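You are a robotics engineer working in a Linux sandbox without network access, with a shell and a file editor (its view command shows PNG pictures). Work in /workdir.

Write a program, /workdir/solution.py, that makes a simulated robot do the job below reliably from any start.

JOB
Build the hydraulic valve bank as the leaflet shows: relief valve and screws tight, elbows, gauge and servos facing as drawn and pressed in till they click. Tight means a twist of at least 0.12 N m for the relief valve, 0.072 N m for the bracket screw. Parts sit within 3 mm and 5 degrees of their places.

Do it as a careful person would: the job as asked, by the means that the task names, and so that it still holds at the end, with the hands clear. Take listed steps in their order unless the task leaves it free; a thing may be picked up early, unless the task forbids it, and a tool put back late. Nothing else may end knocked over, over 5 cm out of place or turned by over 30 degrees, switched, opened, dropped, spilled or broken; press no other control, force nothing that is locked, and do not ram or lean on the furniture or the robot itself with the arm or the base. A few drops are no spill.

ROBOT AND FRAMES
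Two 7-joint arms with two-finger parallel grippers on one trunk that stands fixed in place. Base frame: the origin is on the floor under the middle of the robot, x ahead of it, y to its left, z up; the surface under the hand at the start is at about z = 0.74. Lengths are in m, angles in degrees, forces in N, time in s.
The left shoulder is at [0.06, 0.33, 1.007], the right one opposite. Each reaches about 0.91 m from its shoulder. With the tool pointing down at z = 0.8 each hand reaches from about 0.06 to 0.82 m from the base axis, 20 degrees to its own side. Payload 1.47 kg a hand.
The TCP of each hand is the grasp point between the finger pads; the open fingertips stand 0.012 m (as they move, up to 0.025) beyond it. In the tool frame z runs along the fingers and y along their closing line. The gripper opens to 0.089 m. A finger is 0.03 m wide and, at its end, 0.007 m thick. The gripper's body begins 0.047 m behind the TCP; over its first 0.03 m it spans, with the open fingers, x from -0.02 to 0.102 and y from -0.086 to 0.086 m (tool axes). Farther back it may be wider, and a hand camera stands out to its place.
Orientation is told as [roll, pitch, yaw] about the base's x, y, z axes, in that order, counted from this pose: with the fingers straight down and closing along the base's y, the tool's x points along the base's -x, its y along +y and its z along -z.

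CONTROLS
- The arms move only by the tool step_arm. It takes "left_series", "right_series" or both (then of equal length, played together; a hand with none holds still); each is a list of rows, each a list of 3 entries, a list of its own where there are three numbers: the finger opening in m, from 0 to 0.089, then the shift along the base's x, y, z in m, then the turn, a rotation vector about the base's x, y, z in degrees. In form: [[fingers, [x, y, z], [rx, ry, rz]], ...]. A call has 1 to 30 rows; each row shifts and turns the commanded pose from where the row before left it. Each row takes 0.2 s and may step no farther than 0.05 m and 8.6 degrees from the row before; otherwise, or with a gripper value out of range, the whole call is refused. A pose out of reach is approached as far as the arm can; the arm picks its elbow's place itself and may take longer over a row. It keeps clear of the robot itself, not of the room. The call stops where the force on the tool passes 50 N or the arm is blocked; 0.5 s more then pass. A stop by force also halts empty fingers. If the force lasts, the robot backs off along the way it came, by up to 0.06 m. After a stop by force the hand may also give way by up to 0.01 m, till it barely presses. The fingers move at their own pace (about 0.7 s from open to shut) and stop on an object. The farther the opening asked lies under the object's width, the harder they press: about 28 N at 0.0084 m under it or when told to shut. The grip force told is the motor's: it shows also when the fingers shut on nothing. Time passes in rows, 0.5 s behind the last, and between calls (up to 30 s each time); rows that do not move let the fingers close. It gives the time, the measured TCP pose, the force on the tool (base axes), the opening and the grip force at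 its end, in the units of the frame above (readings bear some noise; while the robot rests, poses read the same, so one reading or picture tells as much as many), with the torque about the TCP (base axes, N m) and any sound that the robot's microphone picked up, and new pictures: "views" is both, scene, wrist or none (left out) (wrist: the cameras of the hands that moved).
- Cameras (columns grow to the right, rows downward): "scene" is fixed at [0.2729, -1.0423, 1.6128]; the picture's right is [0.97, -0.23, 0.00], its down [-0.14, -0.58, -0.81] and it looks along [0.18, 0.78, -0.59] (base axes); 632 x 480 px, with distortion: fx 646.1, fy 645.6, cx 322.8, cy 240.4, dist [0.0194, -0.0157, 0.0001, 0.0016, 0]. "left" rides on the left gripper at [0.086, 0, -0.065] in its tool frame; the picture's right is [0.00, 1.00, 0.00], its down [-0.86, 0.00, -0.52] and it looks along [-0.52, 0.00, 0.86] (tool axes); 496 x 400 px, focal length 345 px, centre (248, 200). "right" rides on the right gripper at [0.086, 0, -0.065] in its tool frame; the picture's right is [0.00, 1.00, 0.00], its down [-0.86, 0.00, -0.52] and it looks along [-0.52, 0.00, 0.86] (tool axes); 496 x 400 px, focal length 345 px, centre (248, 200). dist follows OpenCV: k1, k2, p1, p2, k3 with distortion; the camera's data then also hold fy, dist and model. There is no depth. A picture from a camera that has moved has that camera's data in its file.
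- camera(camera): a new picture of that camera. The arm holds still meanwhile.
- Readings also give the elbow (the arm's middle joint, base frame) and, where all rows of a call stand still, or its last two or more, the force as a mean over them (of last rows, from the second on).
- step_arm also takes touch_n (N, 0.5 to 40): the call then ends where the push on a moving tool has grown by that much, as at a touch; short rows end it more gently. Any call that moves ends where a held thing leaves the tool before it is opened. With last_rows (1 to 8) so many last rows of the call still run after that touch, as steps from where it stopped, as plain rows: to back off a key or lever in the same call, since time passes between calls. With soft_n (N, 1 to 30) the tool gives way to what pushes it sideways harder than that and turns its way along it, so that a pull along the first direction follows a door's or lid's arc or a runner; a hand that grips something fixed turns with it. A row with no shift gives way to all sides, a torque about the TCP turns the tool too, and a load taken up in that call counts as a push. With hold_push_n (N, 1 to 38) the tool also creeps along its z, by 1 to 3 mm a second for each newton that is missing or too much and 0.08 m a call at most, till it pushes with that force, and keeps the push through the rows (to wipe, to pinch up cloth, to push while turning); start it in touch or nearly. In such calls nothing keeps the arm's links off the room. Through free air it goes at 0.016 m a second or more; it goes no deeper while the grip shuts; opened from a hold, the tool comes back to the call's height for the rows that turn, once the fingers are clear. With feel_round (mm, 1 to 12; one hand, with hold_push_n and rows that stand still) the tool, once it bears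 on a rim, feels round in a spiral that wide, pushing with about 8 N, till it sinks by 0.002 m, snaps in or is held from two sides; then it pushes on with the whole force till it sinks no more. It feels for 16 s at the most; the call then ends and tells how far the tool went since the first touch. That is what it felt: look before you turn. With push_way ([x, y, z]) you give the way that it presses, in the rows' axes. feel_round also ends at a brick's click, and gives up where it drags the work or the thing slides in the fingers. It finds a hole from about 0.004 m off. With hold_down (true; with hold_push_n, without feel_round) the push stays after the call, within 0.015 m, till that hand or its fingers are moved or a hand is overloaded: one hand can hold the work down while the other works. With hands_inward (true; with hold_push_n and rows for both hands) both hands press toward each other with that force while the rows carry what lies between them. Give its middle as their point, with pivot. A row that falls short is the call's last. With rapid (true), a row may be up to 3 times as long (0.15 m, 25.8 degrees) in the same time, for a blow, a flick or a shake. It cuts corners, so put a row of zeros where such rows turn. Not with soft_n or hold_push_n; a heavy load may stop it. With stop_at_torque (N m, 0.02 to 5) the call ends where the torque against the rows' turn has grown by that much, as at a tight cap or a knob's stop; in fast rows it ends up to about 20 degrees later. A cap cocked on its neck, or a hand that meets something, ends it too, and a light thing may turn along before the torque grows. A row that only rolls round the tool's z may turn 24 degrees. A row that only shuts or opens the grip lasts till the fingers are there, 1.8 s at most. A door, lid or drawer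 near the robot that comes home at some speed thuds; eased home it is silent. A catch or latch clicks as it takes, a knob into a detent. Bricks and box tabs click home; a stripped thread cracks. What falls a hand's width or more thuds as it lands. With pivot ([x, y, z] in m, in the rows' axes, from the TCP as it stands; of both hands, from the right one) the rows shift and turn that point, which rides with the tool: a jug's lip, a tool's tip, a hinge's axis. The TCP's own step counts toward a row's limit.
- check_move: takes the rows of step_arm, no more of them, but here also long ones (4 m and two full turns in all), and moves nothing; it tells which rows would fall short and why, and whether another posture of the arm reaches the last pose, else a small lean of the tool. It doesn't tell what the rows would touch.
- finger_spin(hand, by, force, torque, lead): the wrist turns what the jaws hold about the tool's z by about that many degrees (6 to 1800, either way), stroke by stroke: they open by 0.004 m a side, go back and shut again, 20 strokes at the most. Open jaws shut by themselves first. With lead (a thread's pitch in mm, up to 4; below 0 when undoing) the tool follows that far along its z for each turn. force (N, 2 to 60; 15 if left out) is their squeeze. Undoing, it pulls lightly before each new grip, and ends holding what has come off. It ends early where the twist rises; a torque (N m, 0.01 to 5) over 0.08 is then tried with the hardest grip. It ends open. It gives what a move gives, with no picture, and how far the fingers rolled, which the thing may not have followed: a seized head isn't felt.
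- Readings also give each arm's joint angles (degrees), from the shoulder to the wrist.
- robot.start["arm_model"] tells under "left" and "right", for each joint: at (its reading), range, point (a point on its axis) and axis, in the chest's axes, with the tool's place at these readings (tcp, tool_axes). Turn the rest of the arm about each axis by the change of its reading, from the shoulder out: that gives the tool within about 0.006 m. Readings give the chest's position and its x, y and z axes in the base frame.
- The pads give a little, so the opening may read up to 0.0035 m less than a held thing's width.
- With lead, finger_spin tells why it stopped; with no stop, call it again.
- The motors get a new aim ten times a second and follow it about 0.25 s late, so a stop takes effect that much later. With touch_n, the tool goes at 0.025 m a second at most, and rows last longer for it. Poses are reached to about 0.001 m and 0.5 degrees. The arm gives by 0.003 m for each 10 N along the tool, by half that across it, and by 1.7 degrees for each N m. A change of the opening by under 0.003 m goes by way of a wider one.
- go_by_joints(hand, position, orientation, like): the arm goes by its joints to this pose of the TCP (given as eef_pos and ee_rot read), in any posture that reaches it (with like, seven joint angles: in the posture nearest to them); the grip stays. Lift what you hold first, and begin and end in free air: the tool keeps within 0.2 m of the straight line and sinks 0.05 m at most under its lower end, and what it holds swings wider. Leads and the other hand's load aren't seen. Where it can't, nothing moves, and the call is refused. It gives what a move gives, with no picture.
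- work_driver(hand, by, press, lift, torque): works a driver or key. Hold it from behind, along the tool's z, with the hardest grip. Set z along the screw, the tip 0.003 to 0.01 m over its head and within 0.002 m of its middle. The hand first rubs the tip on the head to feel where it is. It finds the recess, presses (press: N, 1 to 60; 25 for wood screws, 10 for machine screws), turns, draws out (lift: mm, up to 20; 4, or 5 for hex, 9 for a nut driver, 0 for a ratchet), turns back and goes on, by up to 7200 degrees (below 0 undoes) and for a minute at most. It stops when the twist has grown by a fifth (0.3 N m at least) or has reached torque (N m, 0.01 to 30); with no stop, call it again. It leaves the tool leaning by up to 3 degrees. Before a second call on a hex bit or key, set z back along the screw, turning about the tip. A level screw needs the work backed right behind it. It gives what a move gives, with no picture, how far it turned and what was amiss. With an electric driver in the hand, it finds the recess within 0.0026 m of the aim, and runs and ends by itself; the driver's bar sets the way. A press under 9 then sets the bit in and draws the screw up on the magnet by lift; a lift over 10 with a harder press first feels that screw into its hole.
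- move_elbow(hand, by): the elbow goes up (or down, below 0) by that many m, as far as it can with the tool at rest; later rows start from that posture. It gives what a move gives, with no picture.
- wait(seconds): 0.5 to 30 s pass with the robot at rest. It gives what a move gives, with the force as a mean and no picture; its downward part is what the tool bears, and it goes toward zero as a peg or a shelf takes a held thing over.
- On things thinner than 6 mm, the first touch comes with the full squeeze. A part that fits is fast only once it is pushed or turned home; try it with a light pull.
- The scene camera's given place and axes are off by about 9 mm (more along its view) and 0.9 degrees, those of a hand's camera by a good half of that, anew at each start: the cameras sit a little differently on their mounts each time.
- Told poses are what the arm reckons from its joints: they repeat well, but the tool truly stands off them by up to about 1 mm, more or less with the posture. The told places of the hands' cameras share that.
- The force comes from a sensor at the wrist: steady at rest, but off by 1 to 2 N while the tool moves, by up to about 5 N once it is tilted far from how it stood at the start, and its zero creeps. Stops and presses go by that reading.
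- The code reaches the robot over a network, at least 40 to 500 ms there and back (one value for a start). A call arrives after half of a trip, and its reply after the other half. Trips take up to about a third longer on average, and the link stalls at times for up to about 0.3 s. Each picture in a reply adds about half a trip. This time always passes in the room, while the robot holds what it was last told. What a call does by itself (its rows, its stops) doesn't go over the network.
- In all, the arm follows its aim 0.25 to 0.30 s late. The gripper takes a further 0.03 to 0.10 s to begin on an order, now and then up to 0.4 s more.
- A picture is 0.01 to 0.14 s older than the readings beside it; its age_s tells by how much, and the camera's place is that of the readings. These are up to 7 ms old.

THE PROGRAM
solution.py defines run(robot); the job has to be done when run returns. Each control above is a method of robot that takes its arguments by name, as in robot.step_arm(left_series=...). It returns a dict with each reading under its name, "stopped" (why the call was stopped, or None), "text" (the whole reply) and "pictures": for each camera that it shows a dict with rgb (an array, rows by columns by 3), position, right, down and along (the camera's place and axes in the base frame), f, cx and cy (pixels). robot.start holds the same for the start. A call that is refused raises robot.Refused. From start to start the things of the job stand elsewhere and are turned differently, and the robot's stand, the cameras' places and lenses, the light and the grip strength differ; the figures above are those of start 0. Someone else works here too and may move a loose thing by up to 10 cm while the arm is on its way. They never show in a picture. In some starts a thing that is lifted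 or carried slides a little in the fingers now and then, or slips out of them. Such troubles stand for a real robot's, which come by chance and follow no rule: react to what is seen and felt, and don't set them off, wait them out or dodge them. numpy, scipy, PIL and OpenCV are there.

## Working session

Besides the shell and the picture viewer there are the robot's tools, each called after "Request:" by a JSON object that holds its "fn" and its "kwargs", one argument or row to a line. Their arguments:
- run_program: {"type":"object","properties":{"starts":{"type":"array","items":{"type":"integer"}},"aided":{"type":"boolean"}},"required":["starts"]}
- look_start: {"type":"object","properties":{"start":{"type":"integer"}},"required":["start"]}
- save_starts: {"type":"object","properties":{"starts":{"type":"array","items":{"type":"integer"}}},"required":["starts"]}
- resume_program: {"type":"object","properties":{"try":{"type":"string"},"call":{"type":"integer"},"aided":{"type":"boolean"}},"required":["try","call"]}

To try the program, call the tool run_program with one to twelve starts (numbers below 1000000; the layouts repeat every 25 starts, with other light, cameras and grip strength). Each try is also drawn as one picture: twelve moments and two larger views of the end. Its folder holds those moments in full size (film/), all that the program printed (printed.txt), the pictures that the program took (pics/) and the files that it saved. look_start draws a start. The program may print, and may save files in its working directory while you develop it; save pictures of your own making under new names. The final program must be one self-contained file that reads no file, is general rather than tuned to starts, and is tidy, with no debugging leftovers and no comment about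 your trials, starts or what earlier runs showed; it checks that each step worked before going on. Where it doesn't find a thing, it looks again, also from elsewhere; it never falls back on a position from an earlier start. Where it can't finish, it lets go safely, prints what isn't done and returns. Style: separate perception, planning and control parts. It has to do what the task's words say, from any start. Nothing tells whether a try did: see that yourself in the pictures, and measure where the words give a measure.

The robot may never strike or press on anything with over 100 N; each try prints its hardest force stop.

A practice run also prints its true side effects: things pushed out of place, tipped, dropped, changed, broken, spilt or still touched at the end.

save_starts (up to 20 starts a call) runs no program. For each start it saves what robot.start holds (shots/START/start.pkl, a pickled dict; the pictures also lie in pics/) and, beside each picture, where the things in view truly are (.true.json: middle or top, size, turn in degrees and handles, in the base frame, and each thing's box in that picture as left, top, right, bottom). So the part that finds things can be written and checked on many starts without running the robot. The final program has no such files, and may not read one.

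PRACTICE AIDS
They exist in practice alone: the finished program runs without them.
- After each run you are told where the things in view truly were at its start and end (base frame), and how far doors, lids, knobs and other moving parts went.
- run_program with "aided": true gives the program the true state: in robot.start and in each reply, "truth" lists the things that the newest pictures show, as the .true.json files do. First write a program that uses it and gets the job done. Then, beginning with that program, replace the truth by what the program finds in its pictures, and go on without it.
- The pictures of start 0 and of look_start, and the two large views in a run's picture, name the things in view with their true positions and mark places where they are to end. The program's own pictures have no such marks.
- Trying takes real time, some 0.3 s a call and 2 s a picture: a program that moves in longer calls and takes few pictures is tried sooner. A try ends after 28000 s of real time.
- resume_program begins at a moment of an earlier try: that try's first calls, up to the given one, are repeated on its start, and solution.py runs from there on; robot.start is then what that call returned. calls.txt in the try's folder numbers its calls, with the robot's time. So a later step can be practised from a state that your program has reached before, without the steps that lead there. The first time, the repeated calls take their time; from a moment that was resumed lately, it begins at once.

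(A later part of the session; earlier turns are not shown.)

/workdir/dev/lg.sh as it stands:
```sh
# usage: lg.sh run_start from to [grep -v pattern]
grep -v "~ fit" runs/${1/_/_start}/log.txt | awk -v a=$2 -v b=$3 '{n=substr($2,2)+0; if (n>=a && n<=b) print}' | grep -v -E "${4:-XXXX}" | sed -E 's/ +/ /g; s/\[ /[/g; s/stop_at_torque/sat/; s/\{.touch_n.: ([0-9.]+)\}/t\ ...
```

Request:
{"fn": "run_program", "kwargs": {
  "starts": [100,104,106,109,112,113,114,116,118,120],
  "aided": true
}}

```text
start 100: the program ran to its end; ended at 2060 s after 1306 calls; force stops 0; side effects: none; picture: runs/049_start100/film.png
truly, at the start (base frame, m): valve block middle [0.564, -0.005, 0.767], turned -96.0 degrees; valve spool middle [0.537, 0.166, 0.756], turned 146.0 degrees; shaft coupling middle [0.725, 0.225, 0.748], turned -162.0 degrees; valve spool middle [0.475, 0.078, 0.756], turned 41.0 degrees; shaft coupling middle [0.476, 0.313, 0.748], turned 82.0 degrees; valve spool middle [0.441, -0.011, 0.756], turned -161.0 degrees; shaft coupling middle [0.729, 0.261, 0.748], turned -128.0 degrees; servo plate middle [0.67, -0.013, 0.754], turned -88.0 degrees; valve servo middle [0.538, 0.255, 0.747], turned 45.0 degrees; valve servo middle [0.608, 0.338, 0.747], turned -63.0 degrees; valve servo middle [0.651, 0.248, 0.758], turned -14.0 degrees; red elbow middle [0.409, -0.084, 0.746], turned 10.0 degrees; blue elbow middle [0.404, -0.342, 0.746], turned -90.0 degrees; pressure gauge middle [0.517, -0.307, 0.754], turned 82.0 degrees; relief valve middle [0.413, -0.196, 0.754], turned -171.0 degrees; bracket screw middle [0.559, -0.317, 0.748], turned -111.0 degrees
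truly, at the end (base frame, m): valve block middle [0.562, -0.01, 0.767], turned -99.0 degrees; servo plate middle [0.579, -0.012, 0.794], turned -99.0 degrees; valve servo middle [0.578, -0.012, 0.802], turned -99.0 degrees; valve servo middle [0.584, 0.023, 0.802], turned -99.0 degrees; valve servo middle [0.572, -0.048, 0.802], turned -99.0 degrees; red elbow middle [0.538, 0.055, 0.766], turned -98.0 degrees; blue elbow middle [0.52, -0.065, 0.766], turned -99.0 degrees; pressure gauge middle [0.537, 0.015, 0.766], turned -100.0 degrees; relief valve middle [0.53, -0.026, 0.767], turned 163.0 degrees; bracket screw middle [0.593, 0.053, 0.794], turned 97.0 degrees; quick coupler middle [0.471, -0.574, 0.756], turned -100.0 degrees; lifting magnet middle [0.47, -0.675, 0.762], turned -90.0 degrees; breaker attachment middle [0.597, -0.646, 0.756], turned -35.0 degrees
truly, parts that move: way bar (green end pushed in: it drives in; red: o slides from -5 (shut) to 5 (open) mm: 5 at the start, 5 to 5 on the way, 5 at the end
The valve bank is built.

start 104: the program ran to its end; ended at 1872 s after 1221 calls; force stops 0; side effects: none; picture: runs/049_start104/film.png
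truly, at the start (base frame, m): valve block middle [0.666, -0.036, 0.767], turned -91.0 degrees; valve spool middle [0.778, 0.231, 0.756], turned 156.0 degrees; shaft coupling middle [0.58, 0.395, 0.748], turned -47.0 degrees; valve spool middle [0.667, 0.112, 0.756], turned 162.0 degrees; shaft coupling middle [0.832, 0.14, 0.748], turned -171.0 degrees; valve spool middle [0.51, 0.28, 0.756], turned 0.0 degrees; shaft coupling middle [0.714, 0.077, 0.748], turned -100.0 degrees; servo plate middle [0.797, 0.032, 0.754], turned -92.0 degrees; valve servo middle [0.647, 0.351, 0.747], turned -65.0 degrees; valve servo middle [0.512, 0.179, 0.747], turned -172.0 degrees; valve servo middle [0.574, 0.026, 0.747], turned -39.0 degrees; red elbow middle [0.538, -0.074, 0.746], turned -124.0 degrees; blue elbow middle [0.676, -0.274, 0.746], turned -134.0 degrees; pressure gauge middle [0.552, -0.041, 0.754], turned -1.0 degrees; relief valve middle [0.576, -0.34, 0.754], turned -59.0 degrees; bracket screw middle [0.516, 0.094, 0.748], turned 37.0 degrees
truly, at the end (base frame, m): valve block middle [0.667, -0.036, 0.767], turned -94.0 degrees; valve spool middle [0.679, 0.0, 0.761], turned 142.0 degrees; shaft coupling middle [0.679, 0.0, 0.78], turned -80.0 degrees; servo plate middle [0.684, -0.037, 0.794], turned -94.0 degrees; valve servo middle [0.572, -0.009, 0.747], turned -149.0 degrees; valve servo middle [0.683, -0.037, 0.802], turned -94.0 degrees; valve servo middle [0.681, -0.073, 0.802], turned -94.0 degrees; red elbow middle [0.638, 0.027, 0.766], turned -94.0 degrees; blue elbow middle [0.63, -0.095, 0.766], turned -94.0 degrees; pressure gauge middle [0.64, -0.013, 0.766], turned -94.0 degrees; relief valve middle [0.637, -0.055, 0.767], turned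 -124.0 degrees; quick coupler middle [0.571, -0.574, 0.756], turned -100.0 degrees; lifting magnet middle [0.57, -0.675, 0.762], turned -90.0 degrees; breaker attachment middle [0.697, -0.646, 0.756], turned -35.0 degrees
Not done: servo 1

start 106: the program ran to its end; ended at 1297 s after 664 calls; force stops 0; side effects: none; picture: runs/049_start106/film.png
truly, at the start (base frame, m): valve block middle [0.65, -0.005, 0.767], turned -78.0 degrees; valve spool middle [0.793, 0.225, 0.756], turned 67.0 degrees; shaft coupling middle [0.579, 0.325, 0.748], turned -83.0 degrees; valve spool middle [0.498, 0.271, 0.756], turned 104.0 degrees; shaft coupling middle [0.519, -0.09, 0.748], turned -74.0 degrees; valve spool middle [0.54, 0.01, 0.756], turned 47.0 degrees; shaft coupling middle [0.603, 0.112, 0.748], turned 145.0 degrees; servo plate middle [0.796, 0.014, 0.754], turned -68.0 degrees; valve servo middle [0.542, 0.097, 0.747], turned -99.0 degrees; valve servo middle [0.642, 0.168, 0.747], turned -136.0 degrees; valve servo middle [0.707, 0.354, 0.747], turned -92.0 degrees; red elbow middle [0.81, -0.106, 0.746], turned -174.0 degrees; blue elbow middle [0.618, -0.132, 0.746], turned 28.0 degrees; pressure gauge middle [0.539, -0.154, 0.754], turned 123.0 degrees; relief valve middle [0.53, -0.046, 0.754], turned 155.0 degrees; bracket screw middle [0.61, -0.371, 0.748], turned -100.0 degrees
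truly, at the end (base frame, m): valve block middle [0.651, -0.007, 0.767], turned -79.0 degrees; valve spool middle [0.66, -0.005, 0.761], turned 25.0 degrees; shaft coupling middle [0.667, -0.04, 0.78], turned 23.0 degrees; valve spool middle [0.667, -0.04, 0.761], turned 4.0 degrees; shaft coupling middle [0.66, -0.005, 0.78], turned -166.0 degrees; valve spool middle [0.653, 0.03, 0.761], turned 14.0 degrees; shaft coupling middle [0.653, 0.03, 0.78], turned 179.0 degrees; servo plate middle [0.796, 0.014, 0.754], turned -68.0 degrees; valve servo middle [0.542, 0.097, 0.747], turned -99.0 degrees; valve servo middle [0.642, 0.168, 0.747], turned -136.0 degrees; valve servo middle [0.707, 0.354, 0.747], turned -92.0 degrees; red elbow middle [0.607, 0.046, 0.766], turned -79.0 degrees; blue elbow middle [0.631, -0.074, 0.766], turned -77.0 degrees; pressure gauge middle [0.619, 0.008, 0.766], turned -79.0 degrees; relief valve middle [0.627, -0.033, 0.767], turned 79.0 degrees; bracket screw middle [0.61, -0.371, 0.748], turned -100.0 degrees
Not done: servo plate, bracket screw 1, bracket screw 2, servo 1, servo 2, servo 3

start 109: the program ran to its end; ended at 1863 s after 1069 calls; force stops 0; side effects: none; picture: runs/049_start109/film.png
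truly, at the start (base frame, m): valve block middle [0.608, -0.08, 0.767], turned -87.0 degrees; valve spool middle [0.522, -0.026, 0.756], turned 27.0 degrees; shaft coupling middle [0.542, 0.235, 0.748], turned 152.0 degrees; valve spool middle [0.54, -0.149, 0.756], turned -174.0 degrees; shaft coupling middle [0.58, 0.148, 0.748], turned 147.0 degrees; valve spool middle [0.528, 0.029, 0.756], turned -78.0 degrees; shaft coupling middle [0.47, 0.121, 0.748], turned 93.0 degrees; servo plate middle [0.723, -0.098, 0.754], turned -93.0 degrees; valve servo middle [0.589, 0.056, 0.747], turned 145.0 degrees; valve servo middle [0.761, 0.114, 0.747], turned -179.0 degrees; valve servo middle [0.778, 0.026, 0.747], turned -97.0 degrees; red elbow middle [0.632, -0.351, 0.746], turned -170.0 degrees; blue elbow middle [0.593, -0.397, 0.746], turned -176.0 degrees; pressure gauge middle [0.7, -0.21, 0.754], turned -119.0 degrees; relief valve middle [0.765, -0.215, 0.754], turned -15.0 degrees; bracket screw middle [0.497, -0.469, 0.748], turned -57.0 degrees
truly, at the end (base frame, m): valve block middle [0.602, -0.083, 0.767], turned -92.0 degrees; servo plate middle [0.619, -0.084, 0.794], turned -92.0 degrees; valve servo middle [0.618, -0.084, 0.802], turned -92.0 degrees; valve servo middle [0.617, -0.12, 0.802], turned -92.0 degrees; valve servo middle [0.62, -0.048, 0.802], turned -93.0 degrees; red elbow middle [0.571, -0.021, 0.766], turned -92.0 degrees; blue elbow middle [0.567, -0.143, 0.766], turned -92.0 degrees; pressure gauge middle [0.574, -0.061, 0.766], turned -92.0 degrees; relief valve middle [0.573, -0.103, 0.767], turned -96.0 degrees; bracket screw middle [0.626, -0.017, 0.794], turned -75.0 degrees; quick coupler middle [0.521, -0.674, 0.756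], turned -100.0 degrees; lifting magnet middle [0.52, -0.775, 0.762], turned -90.0 degrees; breaker attachment middle [0.647, -0.746, 0.756], turned -35.0 degrees; fitting block middle [0.52, -0.32, 0.751], turned -90.0 degrees
The valve bank is built.

start 112: the program ran to its end; ended at 1755 s after 1097 calls; force stops 0; side effects: none; picture: runs/049_start112/film.png
truly, at the start (base frame, m): valve block middle [0.506, -0.392, 0.767], turned -92.0 degrees; valve spool middle [0.677, -0.127, 0.756], turned -138.0 degrees; shaft coupling middle [0.674, -0.241, 0.748], turned 63.0 degrees; valve spool middle [0.793, -0.252, 0.756], turned 96.0 degrees; shaft coupling middle [0.38, -0.347, 0.748], turned -102.0 degrees; valve spool middle [0.732, -0.458, 0.756], turned -81.0 degrees; shaft coupling middle [0.393, -0.436, 0.748], turned -134.0 degrees; servo plate middle [0.58, -0.51, 0.754], turned -135.0 degrees; valve servo middle [0.877, -0.392, 0.747], turned 157.0 degrees; valve servo middle [0.77, -0.424, 0.747], turned 57.0 degrees; valve servo middle [0.694, -0.407, 0.747], turned -79.0 degrees; red elbow middle [0.597, -0.567, 0.746], turned 140.0 degrees; blue elbow middle [0.279, -0.44, 0.746], turned -77.0 degrees; pressure gauge middle [0.173, -0.617, 0.754], turned -148.0 degrees; relief valve middle [0.505, -0.582, 0.754], turned -85.0 degrees; bracket screw middle [0.414, -0.517, 0.748], turned 47.0 degrees
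truly, at the end (base frame, m): valve block middle [0.504, -0.394, 0.767], turned -93.0 degrees; servo plate middle [0.521, -0.395, 0.794], turned -93.0 degrees; valve servo middle [0.518, -0.431, 0.802], turned -93.0 degrees; valve servo middle [0.522, -0.359, 0.802], turned -93.0 degrees; valve servo middle [0.52, -0.395, 0.802], turned -93.0 degrees; red elbow middle [0.474, -0.331, 0.766], turned -93.0 degrees; blue elbow middle [0.467, -0.453, 0.766], turned -93.0 degrees; pressure gauge middle [0.477, -0.371, 0.766], turned -94.0 degrees; relief valve middle [0.474, -0.413, 0.767], turned -132.0 degrees; bracket screw middle [0.529, -0.328, 0.794], turned 76.0 degrees; bracket screw middle [0.522, -0.462, 0.794], turned 62.0 degrees; electric cross screwdriver middle [0.442, -0.689, 0.899], turned -136.0 degrees; way bar (green end pushed in: it drives in; red: o middle [0.439, -0.686, 0.848], slid to 0.005 (shut -0.005, open 0.005); cross screwdriver middle [0.383, -0.748, 0.841], turned -136.0 degrees; electric cross screwdriver shaft middle [0.442, -0.689, 0.795], turned to 0.0 degrees (shut 0.0, open 360.0); screw block middle [0.361, -0.559, 0.749], turned -135.0 degrees
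truly, parts that move: way bar (green end pushed in: it drives in; red: o slides from -5 (shut) to 5 (open) mm: 5 at the start, 5 to 5 on the way, 5 at the end; electric cross screwdriver shaft turns from 0 (shut) to 360 (open) degrees: 0 at the start, 0 to 0 on the way, 0 at the end
The valve bank is built.

start 113: the program ran to its end; ended at 1635 s after 1057 calls; force stops 0; side effects: none; picture: runs/049_start113/film.png
truly, at the start (base frame, m): valve block middle [0.602, 0.014, 0.767], turned -86.0 degrees; valve spool middle [0.601, 0.258, 0.747], turned -104.0 degrees; shaft coupling middle [0.773, 0.069, 0.748], turned -6.0 degrees; valve spool middle [0.67, 0.353, 0.756], turned -39.0 degrees; shaft coupling middle [0.489, 0.127, 0.748], turned 43.0 degrees; valve spool middle [0.581, 0.136, 0.756], turned -5.0 degrees; shaft coupling middle [0.735, 0.115, 0.748], turned 153.0 degrees; servo plate middle [0.704, -0.037, 0.754], turned -98.0 degrees; valve servo middle [0.757, 0.199, 0.747], turned -1.0 degrees; valve servo middle [0.785, 0.315, 0.747], turned -118.0 degrees; valve servo middle [0.481, 0.035, 0.747], turned 40.0 degrees; red elbow middle [0.505, -0.368, 0.746], turned -70.0 degrees; blue elbow middle [0.48, -0.01, 0.746], turned 65.0 degrees; pressure gauge middle [0.564, -0.258, 0.754], turned 177.0 degrees; relief valve middle [0.503, -0.12, 0.754], turned 106.0 degrees; bracket screw middle [0.45, -0.098, 0.748], turned -161.0 degrees
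truly, at the end (base frame, m): valve block middle [0.609, 0.012, 0.767], turned -93.0 degrees; servo plate middle [0.626, 0.012, 0.794], turned -92.0 degrees; valve servo middle [0.625, 0.012, 0.802], turned -92.0 degrees; valve servo middle [0.627, 0.048, 0.802], turned -93.0 degrees; valve servo middle [0.624, -0.024, 0.802], turned -93.0 degrees; red elbow middle [0.578, 0.075, 0.766], turned -93.0 degrees; blue elbow middle [0.573, -0.047, 0.766], turned -92.0 degrees; pressure gauge middle [0.581, 0.034, 0.766], turned -92.0 degrees; relief valve middle [0.579, -0.008, 0.767], turned 118.0 degrees; bracket screw middle [0.633, 0.078, 0.794], turned 175.0 degrees; quick coupler middle [0.521, -0.574, 0.756], turned -100.0 degrees; lifting magnet middle [0.52, -0.675, 0.762], turned -90.0 degrees; breaker attachment middle [0.647, -0.646, 0.756], turned -35.0 degrees
The valve bank is built.

start 114: the program ran to its end; ended at 1714 s after 1048 calls; force stops 0; side effects: none; picture: runs/049_start114/film.png
truly, at the start (base frame, m): valve block middle [0.59, 0.076, 0.767], turned 53.0 degrees; valve spool middle [0.493, 0.4, 0.756], turned 153.0 degrees; shaft coupling middle [0.46, 0.261, 0.748], turned 24.0 degrees; valve spool middle [0.733, 0.317, 0.756], turned -173.0 degrees; shaft coupling middle [0.568, 0.247, 0.748], turned -124.0 degrees; valve spool middle [0.79, 0.117, 0.756], turned -40.0 degrees; shaft coupling middle [0.813, 0.249, 0.748], turned 153.0 degrees; servo plate middle [0.719, 0.087, 0.754], turned -94.0 degrees; valve servo middle [0.67, 0.465, 0.747], turned -85.0 degrees; valve servo middle [0.572, 0.437, 0.747], turned 7.0 degrees; valve servo middle [0.758, 0.207, 0.747], turned 105.0 degrees; red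 elbow middle [0.638, 0.209, 0.746], turned -171.0 degrees; blue elbow middle [0.577, -0.208, 0.746], turned -62.0 degrees; pressure gauge middle [0.642, -0.164, 0.754], turned 132.0 degrees; relief valve middle [0.581, -0.236, 0.754], turned 102.0 degrees; bracket screw middle [0.465, -0.174, 0.748], turned -2.0 degrees
truly, at the end (base frame, m): valve block middle [0.59, 0.078, 0.767], turned 50.0 degrees; servo plate middle [0.577, 0.089, 0.794], turned 50.0 degrees; valve servo middle [0.554, 0.061, 0.802], turned 50.0 degrees; valve servo middle [0.577, 0.088, 0.802], turned 50.0 degrees; valve servo middle [0.6, 0.116, 0.802], turned 50.0 degrees; red elbow middle [0.576, 0.01, 0.766], turned 48.0 degrees; blue elbow middle [0.654, 0.103, 0.766], turned 50.0 degrees; pressure gauge middle [0.598, 0.043, 0.766], turned 50.0 degrees; relief valve middle [0.625, 0.076, 0.767], turned -13.0 degrees; bracket screw middle [0.53, 0.04, 0.794], turned 109.0 degrees; lifting magnet middle [0.52, -0.575, 0.762], turned -90.0 degrees; quick coupler middle [0.521, -0.474, 0.756], turned -100.0 degrees; breaker attachment middle [0.647, -0.546, 0.756], turned -35.0 degrees; spool block middle [0.52, 0.315, 0.752], turned -90.0 degrees
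The valve bank is built.

start 116: the program ran to its end; ended at 1831 s after 1143 calls; force stops 0; side effects: none; picture: runs/049_start116/film.png
truly, at the start (base frame, m): valve block middle [0.54, -0.069, 0.767], turned -93.0 degrees; valve spool middle [0.477, 0.045, 0.756], turned 22.0 degrees; shaft coupling middle [0.557, 0.215, 0.748], turned 84.0 degrees; valve spool middle [0.67, 0.161, 0.756], turned 129.0 degrees; shaft coupling middle [0.426, 0.008, 0.748], turned -9.0 degrees; valve spool middle [0.49, 0.311, 0.756], turned -107.0 degrees; shaft coupling middle [0.446, -0.082, 0.748], turned -140.0 degrees; servo plate middle [0.665, -0.03, 0.754], turned -71.0 degrees; valve servo middle [0.422, 0.322, 0.747], turned 145.0 degrees; valve servo middle [0.61, 0.309, 0.747], turned -176.0 degrees; valve servo middle [0.623, -0.245, 0.747], turned 50.0 degrees; red elbow middle [0.569, -0.183, 0.747], turned -94.0 degrees; blue elbow middle [0.418, -0.347, 0.746], turned 11.0 degrees; pressure gauge middle [0.457, -0.404, 0.754], turned 158.0 degrees; relief valve middle [0.462, -0.133, 0.754], turned -148.0 degrees; bracket screw middle [0.42, -0.029, 0.748], turned 8.0 degrees
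truly, at the end (base frame, m): valve block middle [0.538, -0.079, 0.767], turned -101.0 degrees; valve spool middle [0.555, -0.045, 0.761], turned -30.0 degrees; valve spool middle [0.548, -0.08, 0.761], turned -122.0 degrees; valve spool middle [0.541, -0.116, 0.761], turned -169.0 degrees; shaft coupling middle [0.554, -0.045, 0.78], turned 86.0 degrees; servo plate middle [0.555, -0.082, 0.794], turned -101.0 degrees; valve servo middle [0.561, -0.046, 0.802], turned -101.0 degrees; valve servo middle [0.554, -0.081, 0.802], turned -101.0 degrees; valve servo middle [0.547, -0.117, 0.802], turned -101.0 degrees; red elbow middle [0.518, -0.012, 0.766], turned -102.0 degrees; pressure gauge middle [0.514, -0.052, 0.766], turned -100.0 degrees; relief valve middle [0.506, -0.094, 0.767], turned -147.0 degrees; bracket screw middle [0.572, -0.017, 0.794], turned 118.0 degrees; quick coupler middle [0.471, -0.624, 0.756], turned -100.0 degrees; lifting magnet middle [0.47, -0.725, 0.762], turned -90.0 degrees; breaker attachment middle [0.597, -0.696, 0.756], turned -35.0 degrees
The valve bank is built.

start 118: the program ran to its end; ended at 1916 s after 1182 calls; force stops 0; side effects: none; picture: runs/049_start118/film.png
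truly, at the start (base frame, m): valve block middle [0.604, -0.127, 0.767], turned -90.0 degrees; valve spool middle [0.596, 0.256, 0.756], turned -109.0 degrees; shaft coupling middle [0.778, 0.127, 0.748], turned -166.0 degrees; valve spool middle [0.464, 0.14, 0.756], turned 94.0 degrees; shaft coupling middle [0.518, 0.21, 0.748], turned -79.0 degrees; valve spool middle [0.784, -0.036, 0.756], turned 131.0 degrees; shaft coupling middle [0.489, -0.198, 0.748], turned 9.0 degrees; servo plate middle [0.728, -0.085, 0.754], turned -93.0 degrees; valve servo middle [0.495, 0.274, 0.747], turned -22.0 degrees; valve servo middle [0.581, 0.099, 0.747], turned -121.0 degrees; valve servo middle [0.508, -0.085, 0.747], turned 42.0 degrees; red elbow middle [0.777, -0.148, 0.746], turned -120.0 degrees; blue elbow middle [0.683, -0.139, 0.746], turned -2.0 degrees; pressure gauge middle [0.472, -0.002, 0.754], turned -137.0 degrees; relief valve middle [0.53, -0.212, 0.754], turned -103.0 degrees; bracket screw middle [0.451, -0.357, 0.748], turned -67.0 degrees
truly, at the end (base frame, m): valve block middle [0.601, -0.129, 0.767], turned -94.0 degrees; valve spool middle [0.613, -0.093, 0.761], turned 149.0 degrees; servo plate middle [0.619, -0.13, 0.794], turned -94.0 degrees; valve servo middle [0.62, -0.094, 0.802], turned -94.0 degrees; valve servo middle [0.618, -0.13, 0.802], turned -94.0 degrees; valve servo middle [0.615, -0.166, 0.802], turned -94.0 degrees; red elbow middle [0.573, -0.066, 0.766], turned -94.0 degrees; blue elbow middle [0.564, -0.187, 0.766], turned -94.0 degrees; pressure gauge middle [0.574, -0.106, 0.766], turned -94.0 degrees; relief valve middle [0.572, -0.148, 0.767], turned -112.0 degrees; bracket screw middle [0.627, -0.063,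 0.794], turned -166.0 degrees; quick coupler middle [0.521, -0.674, 0.756], turned -100.0 degrees; lifting magnet middle [0.52, -0.775, 0.762], turned -90.0 degrees; breaker attachment middle [0.647, -0.746, 0.756], turned -35.0 degrees; fitting block middle [0.52, -0.32, 0.751], turned -90.0 degrees
The valve bank is built.

start 120: the program ran to its end; ended at 1833 s after 1069 calls; force stops 0; side effects: none; picture: runs/049_start120/film.png
truly, at the start (base frame, m): valve block middle [0.604, -0.05, 0.767], turned -90.0 degrees; valve spool middle [0.582, 0.216, 0.747], turned 96.0 degrees; shaft coupling middle [0.627, 0.057, 0.748], turned 15.0 degrees; valve spool middle [0.743, 0.073, 0.756], turned 20.0 degrees; shaft coupling middle [0.731, 0.142, 0.748], turned -15.0 degrees; valve spool middle [0.553, 0.306, 0.756], turned -92.0 degrees; shaft coupling middle [0.525, 0.264, 0.748], turned -166.0 degrees; servo plate middle [0.733, -0.032, 0.754], turned -89.0 degrees; valve servo middle [0.511, -0.104, 0.747], turned -33.0 degrees; valve servo middle [0.493, -0.003, 0.747], turned 138.0 degrees; valve servo middle [0.69, 0.285, 0.747], turned 82.0 degrees; red elbow middle [0.467, -0.282, 0.746], turned -42.0 degrees; blue elbow middle [0.578, -0.146, 0.746], turned 116.0 degrees; pressure gauge middle [0.783, -0.147, 0.754], turned 137.0 degrees; relief valve middle [0.473, -0.185, 0.754], turned 19.0 degrees; bracket screw middle [0.49, -0.42, 0.748], turned 168.0 degrees
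truly, at the end (base frame, m): valve block middle [0.603, -0.054, 0.767], turned -94.0 degrees; servo plate middle [0.62, -0.055, 0.794], turned -94.0 degrees; valve servo middle [0.617, -0.091, 0.802], turned -94.0 degrees; valve servo middle [0.619, -0.055, 0.802], turned -94.0 degrees; valve servo middle [0.622, -0.019, 0.802], turned -95.0 degrees; red elbow middle [0.575, 0.01, 0.766], turned -95.0 degrees; blue elbow middle [0.565, -0.112, 0.766], turned -94.0 degrees; pressure gauge middle [0.576, -0.031, 0.766], turned -95.0 degrees; relief valve middle [0.573, -0.072, 0.767], turned -152.0 degrees; bracket screw middle [0.619, -0.122, 0.794], turned 174.0 degrees; bracket screw middle [0.629, 0.011, 0.794], turned 62.0 degrees; quick coupler middle [0.521, -0.624, 0.756], turned -100.0 degrees; lifting magnet middle [0.52, -0.725, 0.762], turned -90.0 degrees; breaker attachment middle [0.647, -0.696, 0.756], turned -35.0 degrees
The valve bank is built.
```

```bash
cd /workdir; for s in 100 104 106 109 112 113 114 116 118 120; do echo "== $s"; grep PRINT runs/049_start$s/log.txt | cut -c1-130; done
```

```text
== 100
 183.7 #125   PRINT relief valve: the relief valve did not go in
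 597.3 #376   PRINT blue elbow: the fingers did not shut squarely on the part
 645.7 #397   PRINT blue elbow: the fingers did not shut squarely on the part
1708.4 #1051  PRINT servo 3: the servo 3 did not go in
1779.7 #1110  PRINT servo 3: the servo 3 did not go in
2059.8 #1294 PRINT The valve bank is built.
== 104
 106.4 #66    PRINT relief valve: the fingers did not shut squarely on the part
1652.7 #1072  PRINT servo 1: the part has slipped out of the fingers
1872.3 #1220 PRINT Not done: servo 1
== 106
1297.2 #663  PRINT Not done: servo plate, bracket screw 1, bracket screw 2, servo 1, servo 2, servo 3
== 109
1862.7 #1067 PRINT The valve bank is built.
== 112
 943.5 #568   PRINT servo plate: the servo plate did not go in
1754.9 #1093 PRINT The valve bank is built.
== 113
1634.6 #1054 PRINT The valve bank is built.
== 114
1713.5 #1046 PRINT The valve bank is built.
== 116
 496.5 #292   PRINT blue elbow: the fingers did not shut squarely on the part
1154.4 #702   PRINT bracket screw 1: the fingers did not shut squarely on the part
1830.7 #1143 PRINT The valve bank is built.
== 118
 660.9 #379   PRINT red elbow: there is no way to take hold of the red elbow
 670.6 #385   PRINT red elbow: there is no way to take hold of the red elbow
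 679.6 #391   PRINT red elbow: there is no way to take hold of the red elbow
1367.8 #818   PRINT bracket screw 2: the screw has not found its hole
1916.1 #1181 PRINT The valve bank is built.
== 120
 670.5 #356   PRINT blue elbow: there is no room over the place
1832.5 #1053 PRINT The valve bank is built.
```

```bash
cd /workdir; cat dev/lg2.sh; bash dev/lg2.sh 049_106 440 670 | cut -c1-170 | head -70
```

```text
# brief log: decisions only
W=${W:-175} bash dev/lg.sh $1 $2 $3 "moved|travel|park| off |step|HELD kept|follow|find_placed|STROKE|^[0-9. ]+#[0-9]+ (fetch|drag) ${4:+|$4}" | cut -d' ' -f2- | sed -E 's/\.[0-9]([] ])/\1/g; s/\. / /g; s/\.\]/]/g'
867 #440 = seating None 
867 #440 lay_down red elbow
867 #440 = laying [553 2 747] up[-100 0 0] [6s]
887 #447 examine red elbow m0.00 [553 2 747] yaw28 up[-100 0 0] e[-254 126 -42] tyaw-139 tilt89
894 #452 = search (red elbow m0.82 [559 -8 745] yaw136 up[-100 0 0] e[1 -0 -0] tyaw-102 tilt90) 
894 #452 fetch red elbow m0.82 [559 -8 745] yaw136 up[-100 0 0] e[1 -0 -0] tyaw-102 tilt90 red elbow
894 #452 = grasp (left [534 -1 766] tilt60 q[52 51 4 120 55 -56 -11], hold w21 slant30 [-5 4 32]) [5s]
918 #462 = squaring 0 
920 #464 = seating (0, 0.003333) 
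920 #464 insert red elbow 0 0.003333
944 #480 check red elbow
953 #488 ~ seated 144 (v486, v488) red elbow m0.78 [611 48 762] yaw-78 up[0 0 100] e[-0 1 -0] tyaw-79 tilt0
953 #488 fasten red elbow 0.3023
953 #488 = last_grip (left [611 48 796] tilt0 q[26 40 1 89 -1 51 39], hold w12 slant0 [0 -0 35], 0.3023) 
958 #491 ~ seated 146 (v491) red elbow m0.75 [610 47 760] yaw-78 up[0 0 100] e[-1 0 -2] tyaw-79 tilt0
971 #497 check red elbow
971 #498 ~ seated 148 (v498) red elbow m0.76 [610 47 760] yaw-78 up[0 0 100] e[-0 0 -1] tyaw-79 tilt0
971 #498 fill gauge
971 #498 examine gauge m0.77 [526 -67 753] yaw-96 up[100 0 0] e[1 0 -0] tyaw-166 tilt92
982 #506 = search (gauge m0.49 [526 -68 754] yaw4 up[96 -28 -1] e[1 -0 0] tyaw-166 tilt92) 
982 #506 fetch gauge m0.49 [526 -68 754] yaw4 up[96 -28 -1] e[1 -0 0] tyaw-166 tilt92 gauge
982 #506 = grasp (left [525 -47 769] tilt25 q[27 34 10 111 37 24 95], hold w28 slant65 [-11 0 22]) [17s]
#515 = squaring 0 
#517 = seating None 
#517 lay_down gauge
#517 = laying [524 -128 749] up[0 0 100] [5s]
#525 examine gauge m0.00 [524 -128 749] yaw150 up[0 0 100] e[-1 -65 -45] tyaw-165 tilt92
#532 = search (gauge m0.91 [523 -128 748] yaw-23 up[0 -1 100] e[-0 -0 -0] tyaw-24 tilt0) 
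#532 fetch gauge m0.91 [523 -128 748] yaw-23 up[0 -1 100] e[-0 -0 -0] tyaw-24 tilt0 gauge
#532 = grasp (left [525 -125 784] tilt20 q[47 56 5 62 -23 72 126], hold w28 slant20 [-15 0 32 ]) 
#539 = squaring 0 
#541 = seating (0, 0.0045) 
#541 insert gauge 0 0.0045
#553 check gauge
#554 ~ seated 162 (v554) gauge m0.96 [620 9 760] yaw-79 up[0 0 100] e[1 1 -1] tyaw-79 tilt0
#554 fasten gauge 0.2451
#554 = last_grip (left [620 9 796] tilt0 q[29 45 1 80 -1 55 102], hold w28 slant0 [-0 -0 36], 0.2451) 
#556 ~ seated 164 (v556) gauge m0.94 [618 8 760] yaw-79 up[0 0 100] e[-0 0 -1] tyaw-79 tilt0
#563 check gauge
#564 ~ seated 166 (v564) gauge m0.94 [618 8 760] yaw-79 up[0 0 100] e[-0 0 -0] tyaw-79 tilt0
#564 fill servo plate
#564 examine servo plate m0.79 [798 13 754] yaw-68 up[0 0 100] e[2 -0 2] tyaw-68 tilt0
#569 = search () 
#569 look_for servo plate
#573 = search (servo plate m0.50 [797 13 754 ] yaw-67 up[1 0 100] e[1 -0 2] tyaw-68 tilt0) 
#573 examine servo plate m0.50 [797 13 754 ] yaw-67 up[1 0 100] e[1 -0 2] tyaw-68 tilt0
#577 = search () 
#577 look_for servo plate
#581 = search (servo plate m0.51 [797 13 754] yaw-67 up[0 0 100] e[1 -0 2] tyaw-68 tilt0) 
#581 examine servo plate m0.51 [797 13 754] yaw-67 up[0 0 100] e[1 -0 2] tyaw-68 tilt0
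#585 = search () 
#585 look_for servo plate
#589 = search (servo plate m0.53 [797 13 754] yaw-67 up[0 0 100] e[1 -0 3 ] tyaw-68 tilt0) 
#589 examine servo plate m0.53 [797 13 754] yaw-67 up[0 0 100] e[1 -0 3 ] tyaw-68 tilt0
#593 = search () 
#593 look_for servo plate
#597 = search (servo plate m0.49 [797 14 755] yaw-67 up[0 0 100] e[1 0 3] tyaw-68 tilt0) [3s]
#597 examine servo plate m0.49 [797 14 755] yaw-67 up[0 0 100] e[1 0 3] tyaw-68 tilt0
#601 = search () 
#601 look_for servo plate
#605 = search (servo plate m0.50 [797 13 754] yaw-67 up[1 0 100] e[1 -0 2] tyaw-68 tilt0) [3s]
#605 examine servo plate m0.50 [797 13 754] yaw-67 up[1 0 100] e[1 -0 2] tyaw-68 tilt0
#609 = search () 
#609 look_for servo plate
#613 = search (servo plate m0.49 [797 14 754] yaw-67 up[0 0 100] e[1 0 2] tyaw-68 tilt0) [3s]
#613 examine servo plate m0.49 [797 14 754] yaw-67 up[0 0 100] e[1 0 2] tyaw-68 tilt0
#617 = search () 
#617 look_for servo plate
#621 = search (servo plate m0.53 [797 14 754] yaw-67 up[0 0 100] e[1 -0 2] tyaw-68 tilt0) 
#621 examine servo plate m0.53 [797 14 754] yaw-67 up[0 0 100] e[1 -0 2] tyaw-68 tilt0
```

```bash
cd /workdir; bash dev/lg2.sh 049_104 1060 1225 | cut -c1-170 | head -70
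```

```text
#1069 = squaring 0 
#1071 = seating (0, 0) 
#1071 insert servo 1 0 0
#1072  go_b [635 374 812] f [-1 -0 -0] tz0.22 gap0 g22 j7 -140 stopped: the held thing left the tool
#1072 PRINT servo 1: the part has slipped out of the fingers
#1072 look_for servo
#1077 = search (servo m0.85 [536 382 747 ] yaw149 up[100 0 0] e[0 -0 -0 ] tyaw71 tilt90) 
#1077 examine servo m0.85 [536 382 747 ] yaw149 up[100 0 0] e[0 -0 -0 ] tyaw71 tilt90
#1081 = search (servo m0.91 [535 382 746] yaw82 up[100 0 0] e[0 -0 -0] tyaw71 tilt90) 
#1081 fetch servo m0.91 [535 382 746] yaw82 up[100 0 0] e[0 -0 -0] tyaw71 tilt90 servo 1
#1081 = grasp (left [545 403 766] tilt0 q[-10 23 1 124 0 33 -124], hold w29 slant90 [23 0 19]) 
#1088 = squaring 0 
#1090 = seating None 
#1090 lay_down servo 1
#1090 = laying [587 93 747] up[100 0 0] 
#1095 examine servo m0.00 [587 93 747] yaw60 up[100 0 0] e[-97 127 -54] tyaw-94 tilt0
#1100 = search (servo m0.94 [587 92 747 ] yaw-82 up[100 0 0] e[-0 0 -0 ] tyaw-119 tilt90) 
#1100 fetch servo m0.94 [587 92 747 ] yaw-82 up[100 0 0] e[-0 0 -0 ] tyaw-119 tilt90 servo 1
#1100 = grasp (left [576 72 766] tilt0 q[25 36 2 102 -2 43 88], hold w29 slant90 [23 -0 19]) 
#1107 = squaring 0 
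#1109 = seating None 
#1109 lay_down servo 1
#1109 = laying [573 35 747] up[100 0 0] 
#1114 examine servo m0.00 [573 35 747] yaw60 up[100 0 0] e[-15 -57 -45] tyaw23 tilt90
#1119 = search (servo m0.94 [573 35 746] yaw-116 up[100 0 -1] e[-0 0 -0] tyaw-120 tilt90) 
#1119 fetch servo m0.94 [573 35 746] yaw-116 up[100 0 -1] e[-0 0 -0] tyaw-120 tilt90 servo 1
#1119 = grasp (left [561 14 766] tilt0 q[28 38 5 98 -5 44 95], hold w29 slant90 [23 0 19]) 
#1125 = squaring 0 
#1127 = seating None 
#1127 lay_down servo 1
#1127 = laying [573 13 747] up[100 0 0] 
#1132 examine servo m0.00 [573 13 747] yaw60 up[100 0 0] e[-0 -21 -45] tyaw-104 tilt90
#1137 = search (servo m0.94 [574 13 746] yaw-114 up[100 0 -1] e[0 -0 -0] tyaw-120 tilt90) 
#1137 fetch servo m0.94 [574 13 746] yaw-114 up[100 0 -1] e[0 -0 -0] tyaw-120 tilt90 servo 1
#1137 = grasp (left [562 -6 766] tilt0 q[30 40 5 94 -5 46 97], hold w29 slant90 [23 0 19]) 
#1144 = squaring 0 
#1146 = seating None 
#1146 lay_down servo 1
#1146 = laying [581 87 747] up[100 0 0] 
#1151 examine servo m0.00 [581 87 747] yaw60 up[100 0 0] e[8 73 -44] tyaw4 tilt90
#1156 = search (servo m0.94 [581 87 746] yaw-109 up[100 0 -1] e[-0 -0 -0] tyaw-119 tilt90) 
#1156 fetch servo m0.94 [581 87 746] yaw-109 up[100 0 -1] e[-0 -0 -0] tyaw-119 tilt90 servo 1
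#1156 = grasp (left [569 66 766 ] tilt1 q[25 35 3 103 -3 42 89], hold w29 slant90 [23 -0 19]) 
#1163 = squaring 0 
#1165 = seating None 
#1165 lay_down servo 1
#1165 = laying [573 33 747] up[100 0 0] 
#1170 examine servo m0.00 [573 33 747] yaw60 up[100 0 0] e[-7 -54 -45] tyaw17 tilt90
#1175 = search (servo m0.94 [573 33 747] yaw-46 up[100 0 0] e[-0 -0 0] tyaw-119 tilt90) 
#1175 fetch servo m0.94 [573 33 747] yaw-46 up[100 0 0] e[-0 -0 0] tyaw-119 tilt90 servo 1
#1175 = grasp (right [559 10 767 ] tilt60 q[15 52 2 118 -49 -52 8], hold w29 slant30 [-3 0 33]) 
#1185 = squaring 0 
#1187 = seating None 
#1187 lay_down servo 1
#1187 = laying [573 13 747] up[100 0 0] 
#1192 examine servo m0.00 [573 13 747] yaw60 up[100 0 0] e[-0 -21 -44] tyaw68 tilt90
#1200 = search (servo m0.83 [573 13 747 ] yaw-129 up[100 0 0] e[-0 0 0 ] tyaw-119 tilt90) 
#1200 fetch servo m0.83 [573 13 747 ] yaw-129 up[100 0 0] e[-0 0 0 ] tyaw-119 tilt90 servo 1
#1200 = grasp (left [563 -4 765] tilt0 q[29 41 5 94 -5 46 96], hold w29 slant90 [20 -0 18]) 
#1210 = squaring 0 
#1212 lay_down servo 1
#1212 = laying [575 -6 747] up[100 0 0] 
#1220 PRINT Not done: servo 1
#1220 END real 2186.684005022049 cpu 278.06616091 MB 351
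```

```bash
cd /workdir; sed -n 284,326p src/e_planning.py; cat dev/lab.py
```

```text
        self.bench, self.chains, self.setbacks = bench, chains, setbacks
        self.whims = dict(zip(chains, np.random.default_rng(setbacks).normal(size=(len(chains), 3, 3))))
        self.obstacles = Obstacles(bench.heights(moved))

    def reach(self, side, tools):
        """The strain of reaching each pose with the forearm clear, and the posture for it."""
        chain = self.chains[side]
        alike = np.round(np.c_[tools[:, :3, [0, 2]].reshape(-1, 6) * 20, tools[:, :3, 3] * 60])
        _, first, group = np.unique(alike, axis=0, return_index=True, return_inverse=True)
        joints, strain = chain.postures(tools[first])
        forearm = chain.forearm(joints.reshape(-1, 7))
        cramped = 30 * np.clip(0.26 - norm(forearm[:, -1, :2]), 0, None)
        strain += np.where(self.obstacles.clear_of(forearm), cramped, np.inf).reshape(strain.shape)
        chance = min(self.setbacks, 6) / 2 * (1 + np.sin((tools[:, :3, :3] * self.whims[side]).sum((1, 2))))
        return strain.min(1)[group] + chance, joints[np.arange(len(first)), strain.argmin(1)][group]

    def stance(self, side, tool):
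        strain, joints = self.reach(side, tool[None])
        if np.isinf(strain[0]):
            raise Mishap("a pose is out of reach")
        return Stance(side, tool, joints[0])

    def costs(self, places, holds, sides, rises=(0,), wanted=True):
        """For each hand, what it costs to hold a part in each of some places in each way; and how high it can be let go."""
        tools = places[:, None] @ np.array([hold.tool for hold in holds])
        widths = np.array([hold.width for hold in holds])
        slant = angle_between(tools[..., :3, 2], -Z)
        open_ = (slant < STEEPEST) & (abs(tools[..., 2, 1]) < 0.72) & wanted
        costs, heights = np.full(slant.shape, np.inf), np.zeros(slant.shape)
        for width, rise in itertools.product(np.unique(widths), rises):
            chosen = open_ & (widths == width) & np.isinf(costs)
            heights[chosen] = rise
            costs[chosen] = self.obstacles.tightness(shifted(tools[chosen], rise * Z), width) + (rise - rises[0]) / (3 * MM)
        costs += 2 * (slant / 60) ** 2 + 6 * tools[..., 2, 1] ** 2
        by_side, fits = {side: costs.copy() for side in sides}, np.isfinite(costs)
        for side in sides if fits.any() else ():
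            by_side[side][fits] += self.reach(side, tools[fits])[0]
        return by_side, heights

    def seat_costs(self, seat, holds, sides):
        """As `costs`, for each of the turns that a part may have in its seat."""
        fitting = FITTINGS[seat.kind]
        (low, high), askew = fitting.let_go, fitting.clicks * fitting.turns[:, None]
import pickle,glob,time,sys,json,os
sys.path.insert(0,'/workdir/dev')
from util import montage
from tr import things as true_things
for f in sorted(glob.glob('/workdir/src/[a-z]_*.py')): exec(compile(open(f).read(),f,'exec'))
np.set_printoptions(precision=2,suppress=True,linewidth=170)
STARTS=[0,4,8,11,12,13,14,15,16,17,19,20,23,24]
def rawlog(s):
    L=pickle.load(open(glob.glob(f'/workdir/runs/02[12]_start{s}/log.pkl')[0],'rb'))
    for l in L: l['pic']['rgb']=cv2.imdecode(l['pic']['rgb'],1)
    return L
def load7():
    L=pickle.load(open('/workdir/runs/007_start7/log.pkl','rb')); cams={h:Camera() for h in ('left','right')}
    V=[View(cams[l['hand']],l['pic'],pose(l['R'],l['p']),l['gap']) for l in L]
    cams['left'].calibrate(V[:4]); cams['right'].calibrate(V[33:37])
    return cams,V
def draw(view,items,zoom=1,crop=None,img=None):
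    im=(view.rgb if img is None else img).astype(np.uint8)
    o=np.zeros(2)
    if crop is not None:
        c,r=crop; u=view.project(np.asarray(c))[0]; o=np.round(u-r); im=cv2.warpAffine(im,np.float32([[1,0,-o[0]],[0,1,-o[1]]]),(2*r,2*r))
    im=cv2.resize(im,None,fx=zoom,fy=zoom,interpolation=cv2.INTER_CUBIC)
    for sh,w in items:
        p=view.edge_offsets(sh,w,0)[0]
        for u in (view.project(p)[0]-o+0.5)*zoom-0.5: cv2.circle(im,tuple(np.round(u*8).astype(int).tolist()),6,(0,255,255),-1,cv2.LINE_AA,3)
    return im
PAL=np.array([(200,180,130),(120,60,20),(255,220,0),(255,120,0),(255,0,0),(0,60,255),(170,0,220),(0,170,0),(20,20,20),(0,220,220),(128,128,128),(128,128,128),(128,128,128)],np.uint8)
def classes(v):
    im=PAL[v.materials[v.rows]]; im[v.free<FAR]//=3; return im

def survey(s):
    """calibrated cameras and (undeveloped) survey views, plus truth"""
    L=rawlog(s); cams={h:Camera() for h in ('left','right')}; V={h:[] for h in cams}; T=[]
    for h in cams:
        ls=[l for l in L if l['hand']==h]
        vs=[View(cams[h],l['pic'],l['tcp'],l['gap']) for l in ls]
        cams[h].calibrate(vs[:3])
        V[h]=[v for v,l in zip(vs,ls) if l['tag']=='survey']
        cams[h].learn_bench(V[h])
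    for l in L:
        for t in l['truth'] or []:
            if not any(o['name']==t['name'] and np.allclose(o['centre'],t['centre'],atol=0.003) for o in T): T.append(t)
    return cams,V,T

KINDS={k.name:k for k in PARTS+(BLOCK,STAND)}
class Run:
    def __init__(s,name):
        s.dir=glob.glob(f'/workdir/runs/{name}')[0]; s.D=pickle.load(open(s.dir+'/log.pkl','rb')); s.cams={}
        for h,(m,b) in s.D['cams'].items(): c=Camera(); c.mount,c.bench=m,b; s.cams[h]=c
        s.raw={v['n']:v for v in s.D['views']}; s.fits=s.D['fits']
    def view(s,n,develop=True):
        d=s.raw[n]; a=d['axes']
        v=View(s.cams[d['side']],dict(rgb=cv2.imdecode(d['png'],1) if 'png' in d else cv2.imread(sorted(glob.glob(f"{s.dir}/pics/*.png"),key=lambda f:int(os.path.basename(f).split('_')[0]))[d['k']-1-s.D['npic']])[...,::-1].copy(),right=a[:,0],down=a[:,1],along=a[:,2],f=d['f'],cx=d['c'][0]+.5,cy=d['c'][1]+.5),d['tool'],d['gap']); v.n=n; v.truth=d['truth']; v.side=d['side']
        return v.develop() if develop else v
    def thing(s,i):
        f=s.fits[i]; k=KINDS[f['kind']]
        if k is BLOCK and f['fitted']:
            k=replace(BLOCK,shape=Shape(BLOCK.shape.solids+[so.moved(pose(position=np.multiply(se.place,MM))) for se in SEATS if se.name in f['fitted'] for so in se.kind.shape.solids]))
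        return Thing(k,f['pose'],f['merit'])
    def show(s,i,cls=True,size=240,k=0):
        t=s.thing(i); v=s.view(s.fits[i]['views'][k]); r=int(min(250,max(30,1.7*t.kind.shape.radius*v.focal/v.project(t.middle)[1])))
        out=[draw(v,[(t.kind.shape,t.pose)],zoom=size/2/r,crop=(t.middle,r))]
        if cls: out.append(draw(v,[],zoom=size/2/r,crop=(t.middle,r),img=classes(v)))
        out=[cv2.resize(o,(size,size)) for o in out]
        cv2.putText(out[0],f"{i} {t.merit:.2f}",(2,14),0,.5,(255,255,255),2); cv2.putText(out[0],f"{i} {t.merit:.2f}",(2,14),0,.5,(0,0,0),1)
        return out

def load_job(name,call):
    import io,zlib
    D=pickle.load(open(f"/workdir/runs/{name.replace('_','_start')}/log.pkl",'rb'))['states']; n=max(k for k in D if k<=call)
    SH={f'k{i}':k for i,k in enumerate(PARTS+(BLOCK,STAND))}|{f's{i}':s for i,s in enumerate(SEATS)}
    class Un(pickle.Unpickler):
        def persistent_load(s,n): return None if n=='robot' else globals()[n[1:]] if n[0]=='c' else SH[n]
    job=Un(io.BytesIO(zlib.decompress(D[n]))).load(); done,job.bench.fitted=job.bench.fitted,[]
    for seat in done: job.bench.fit(seat)
    job.__dict__.setdefault('setbacks',0)
    return job
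```

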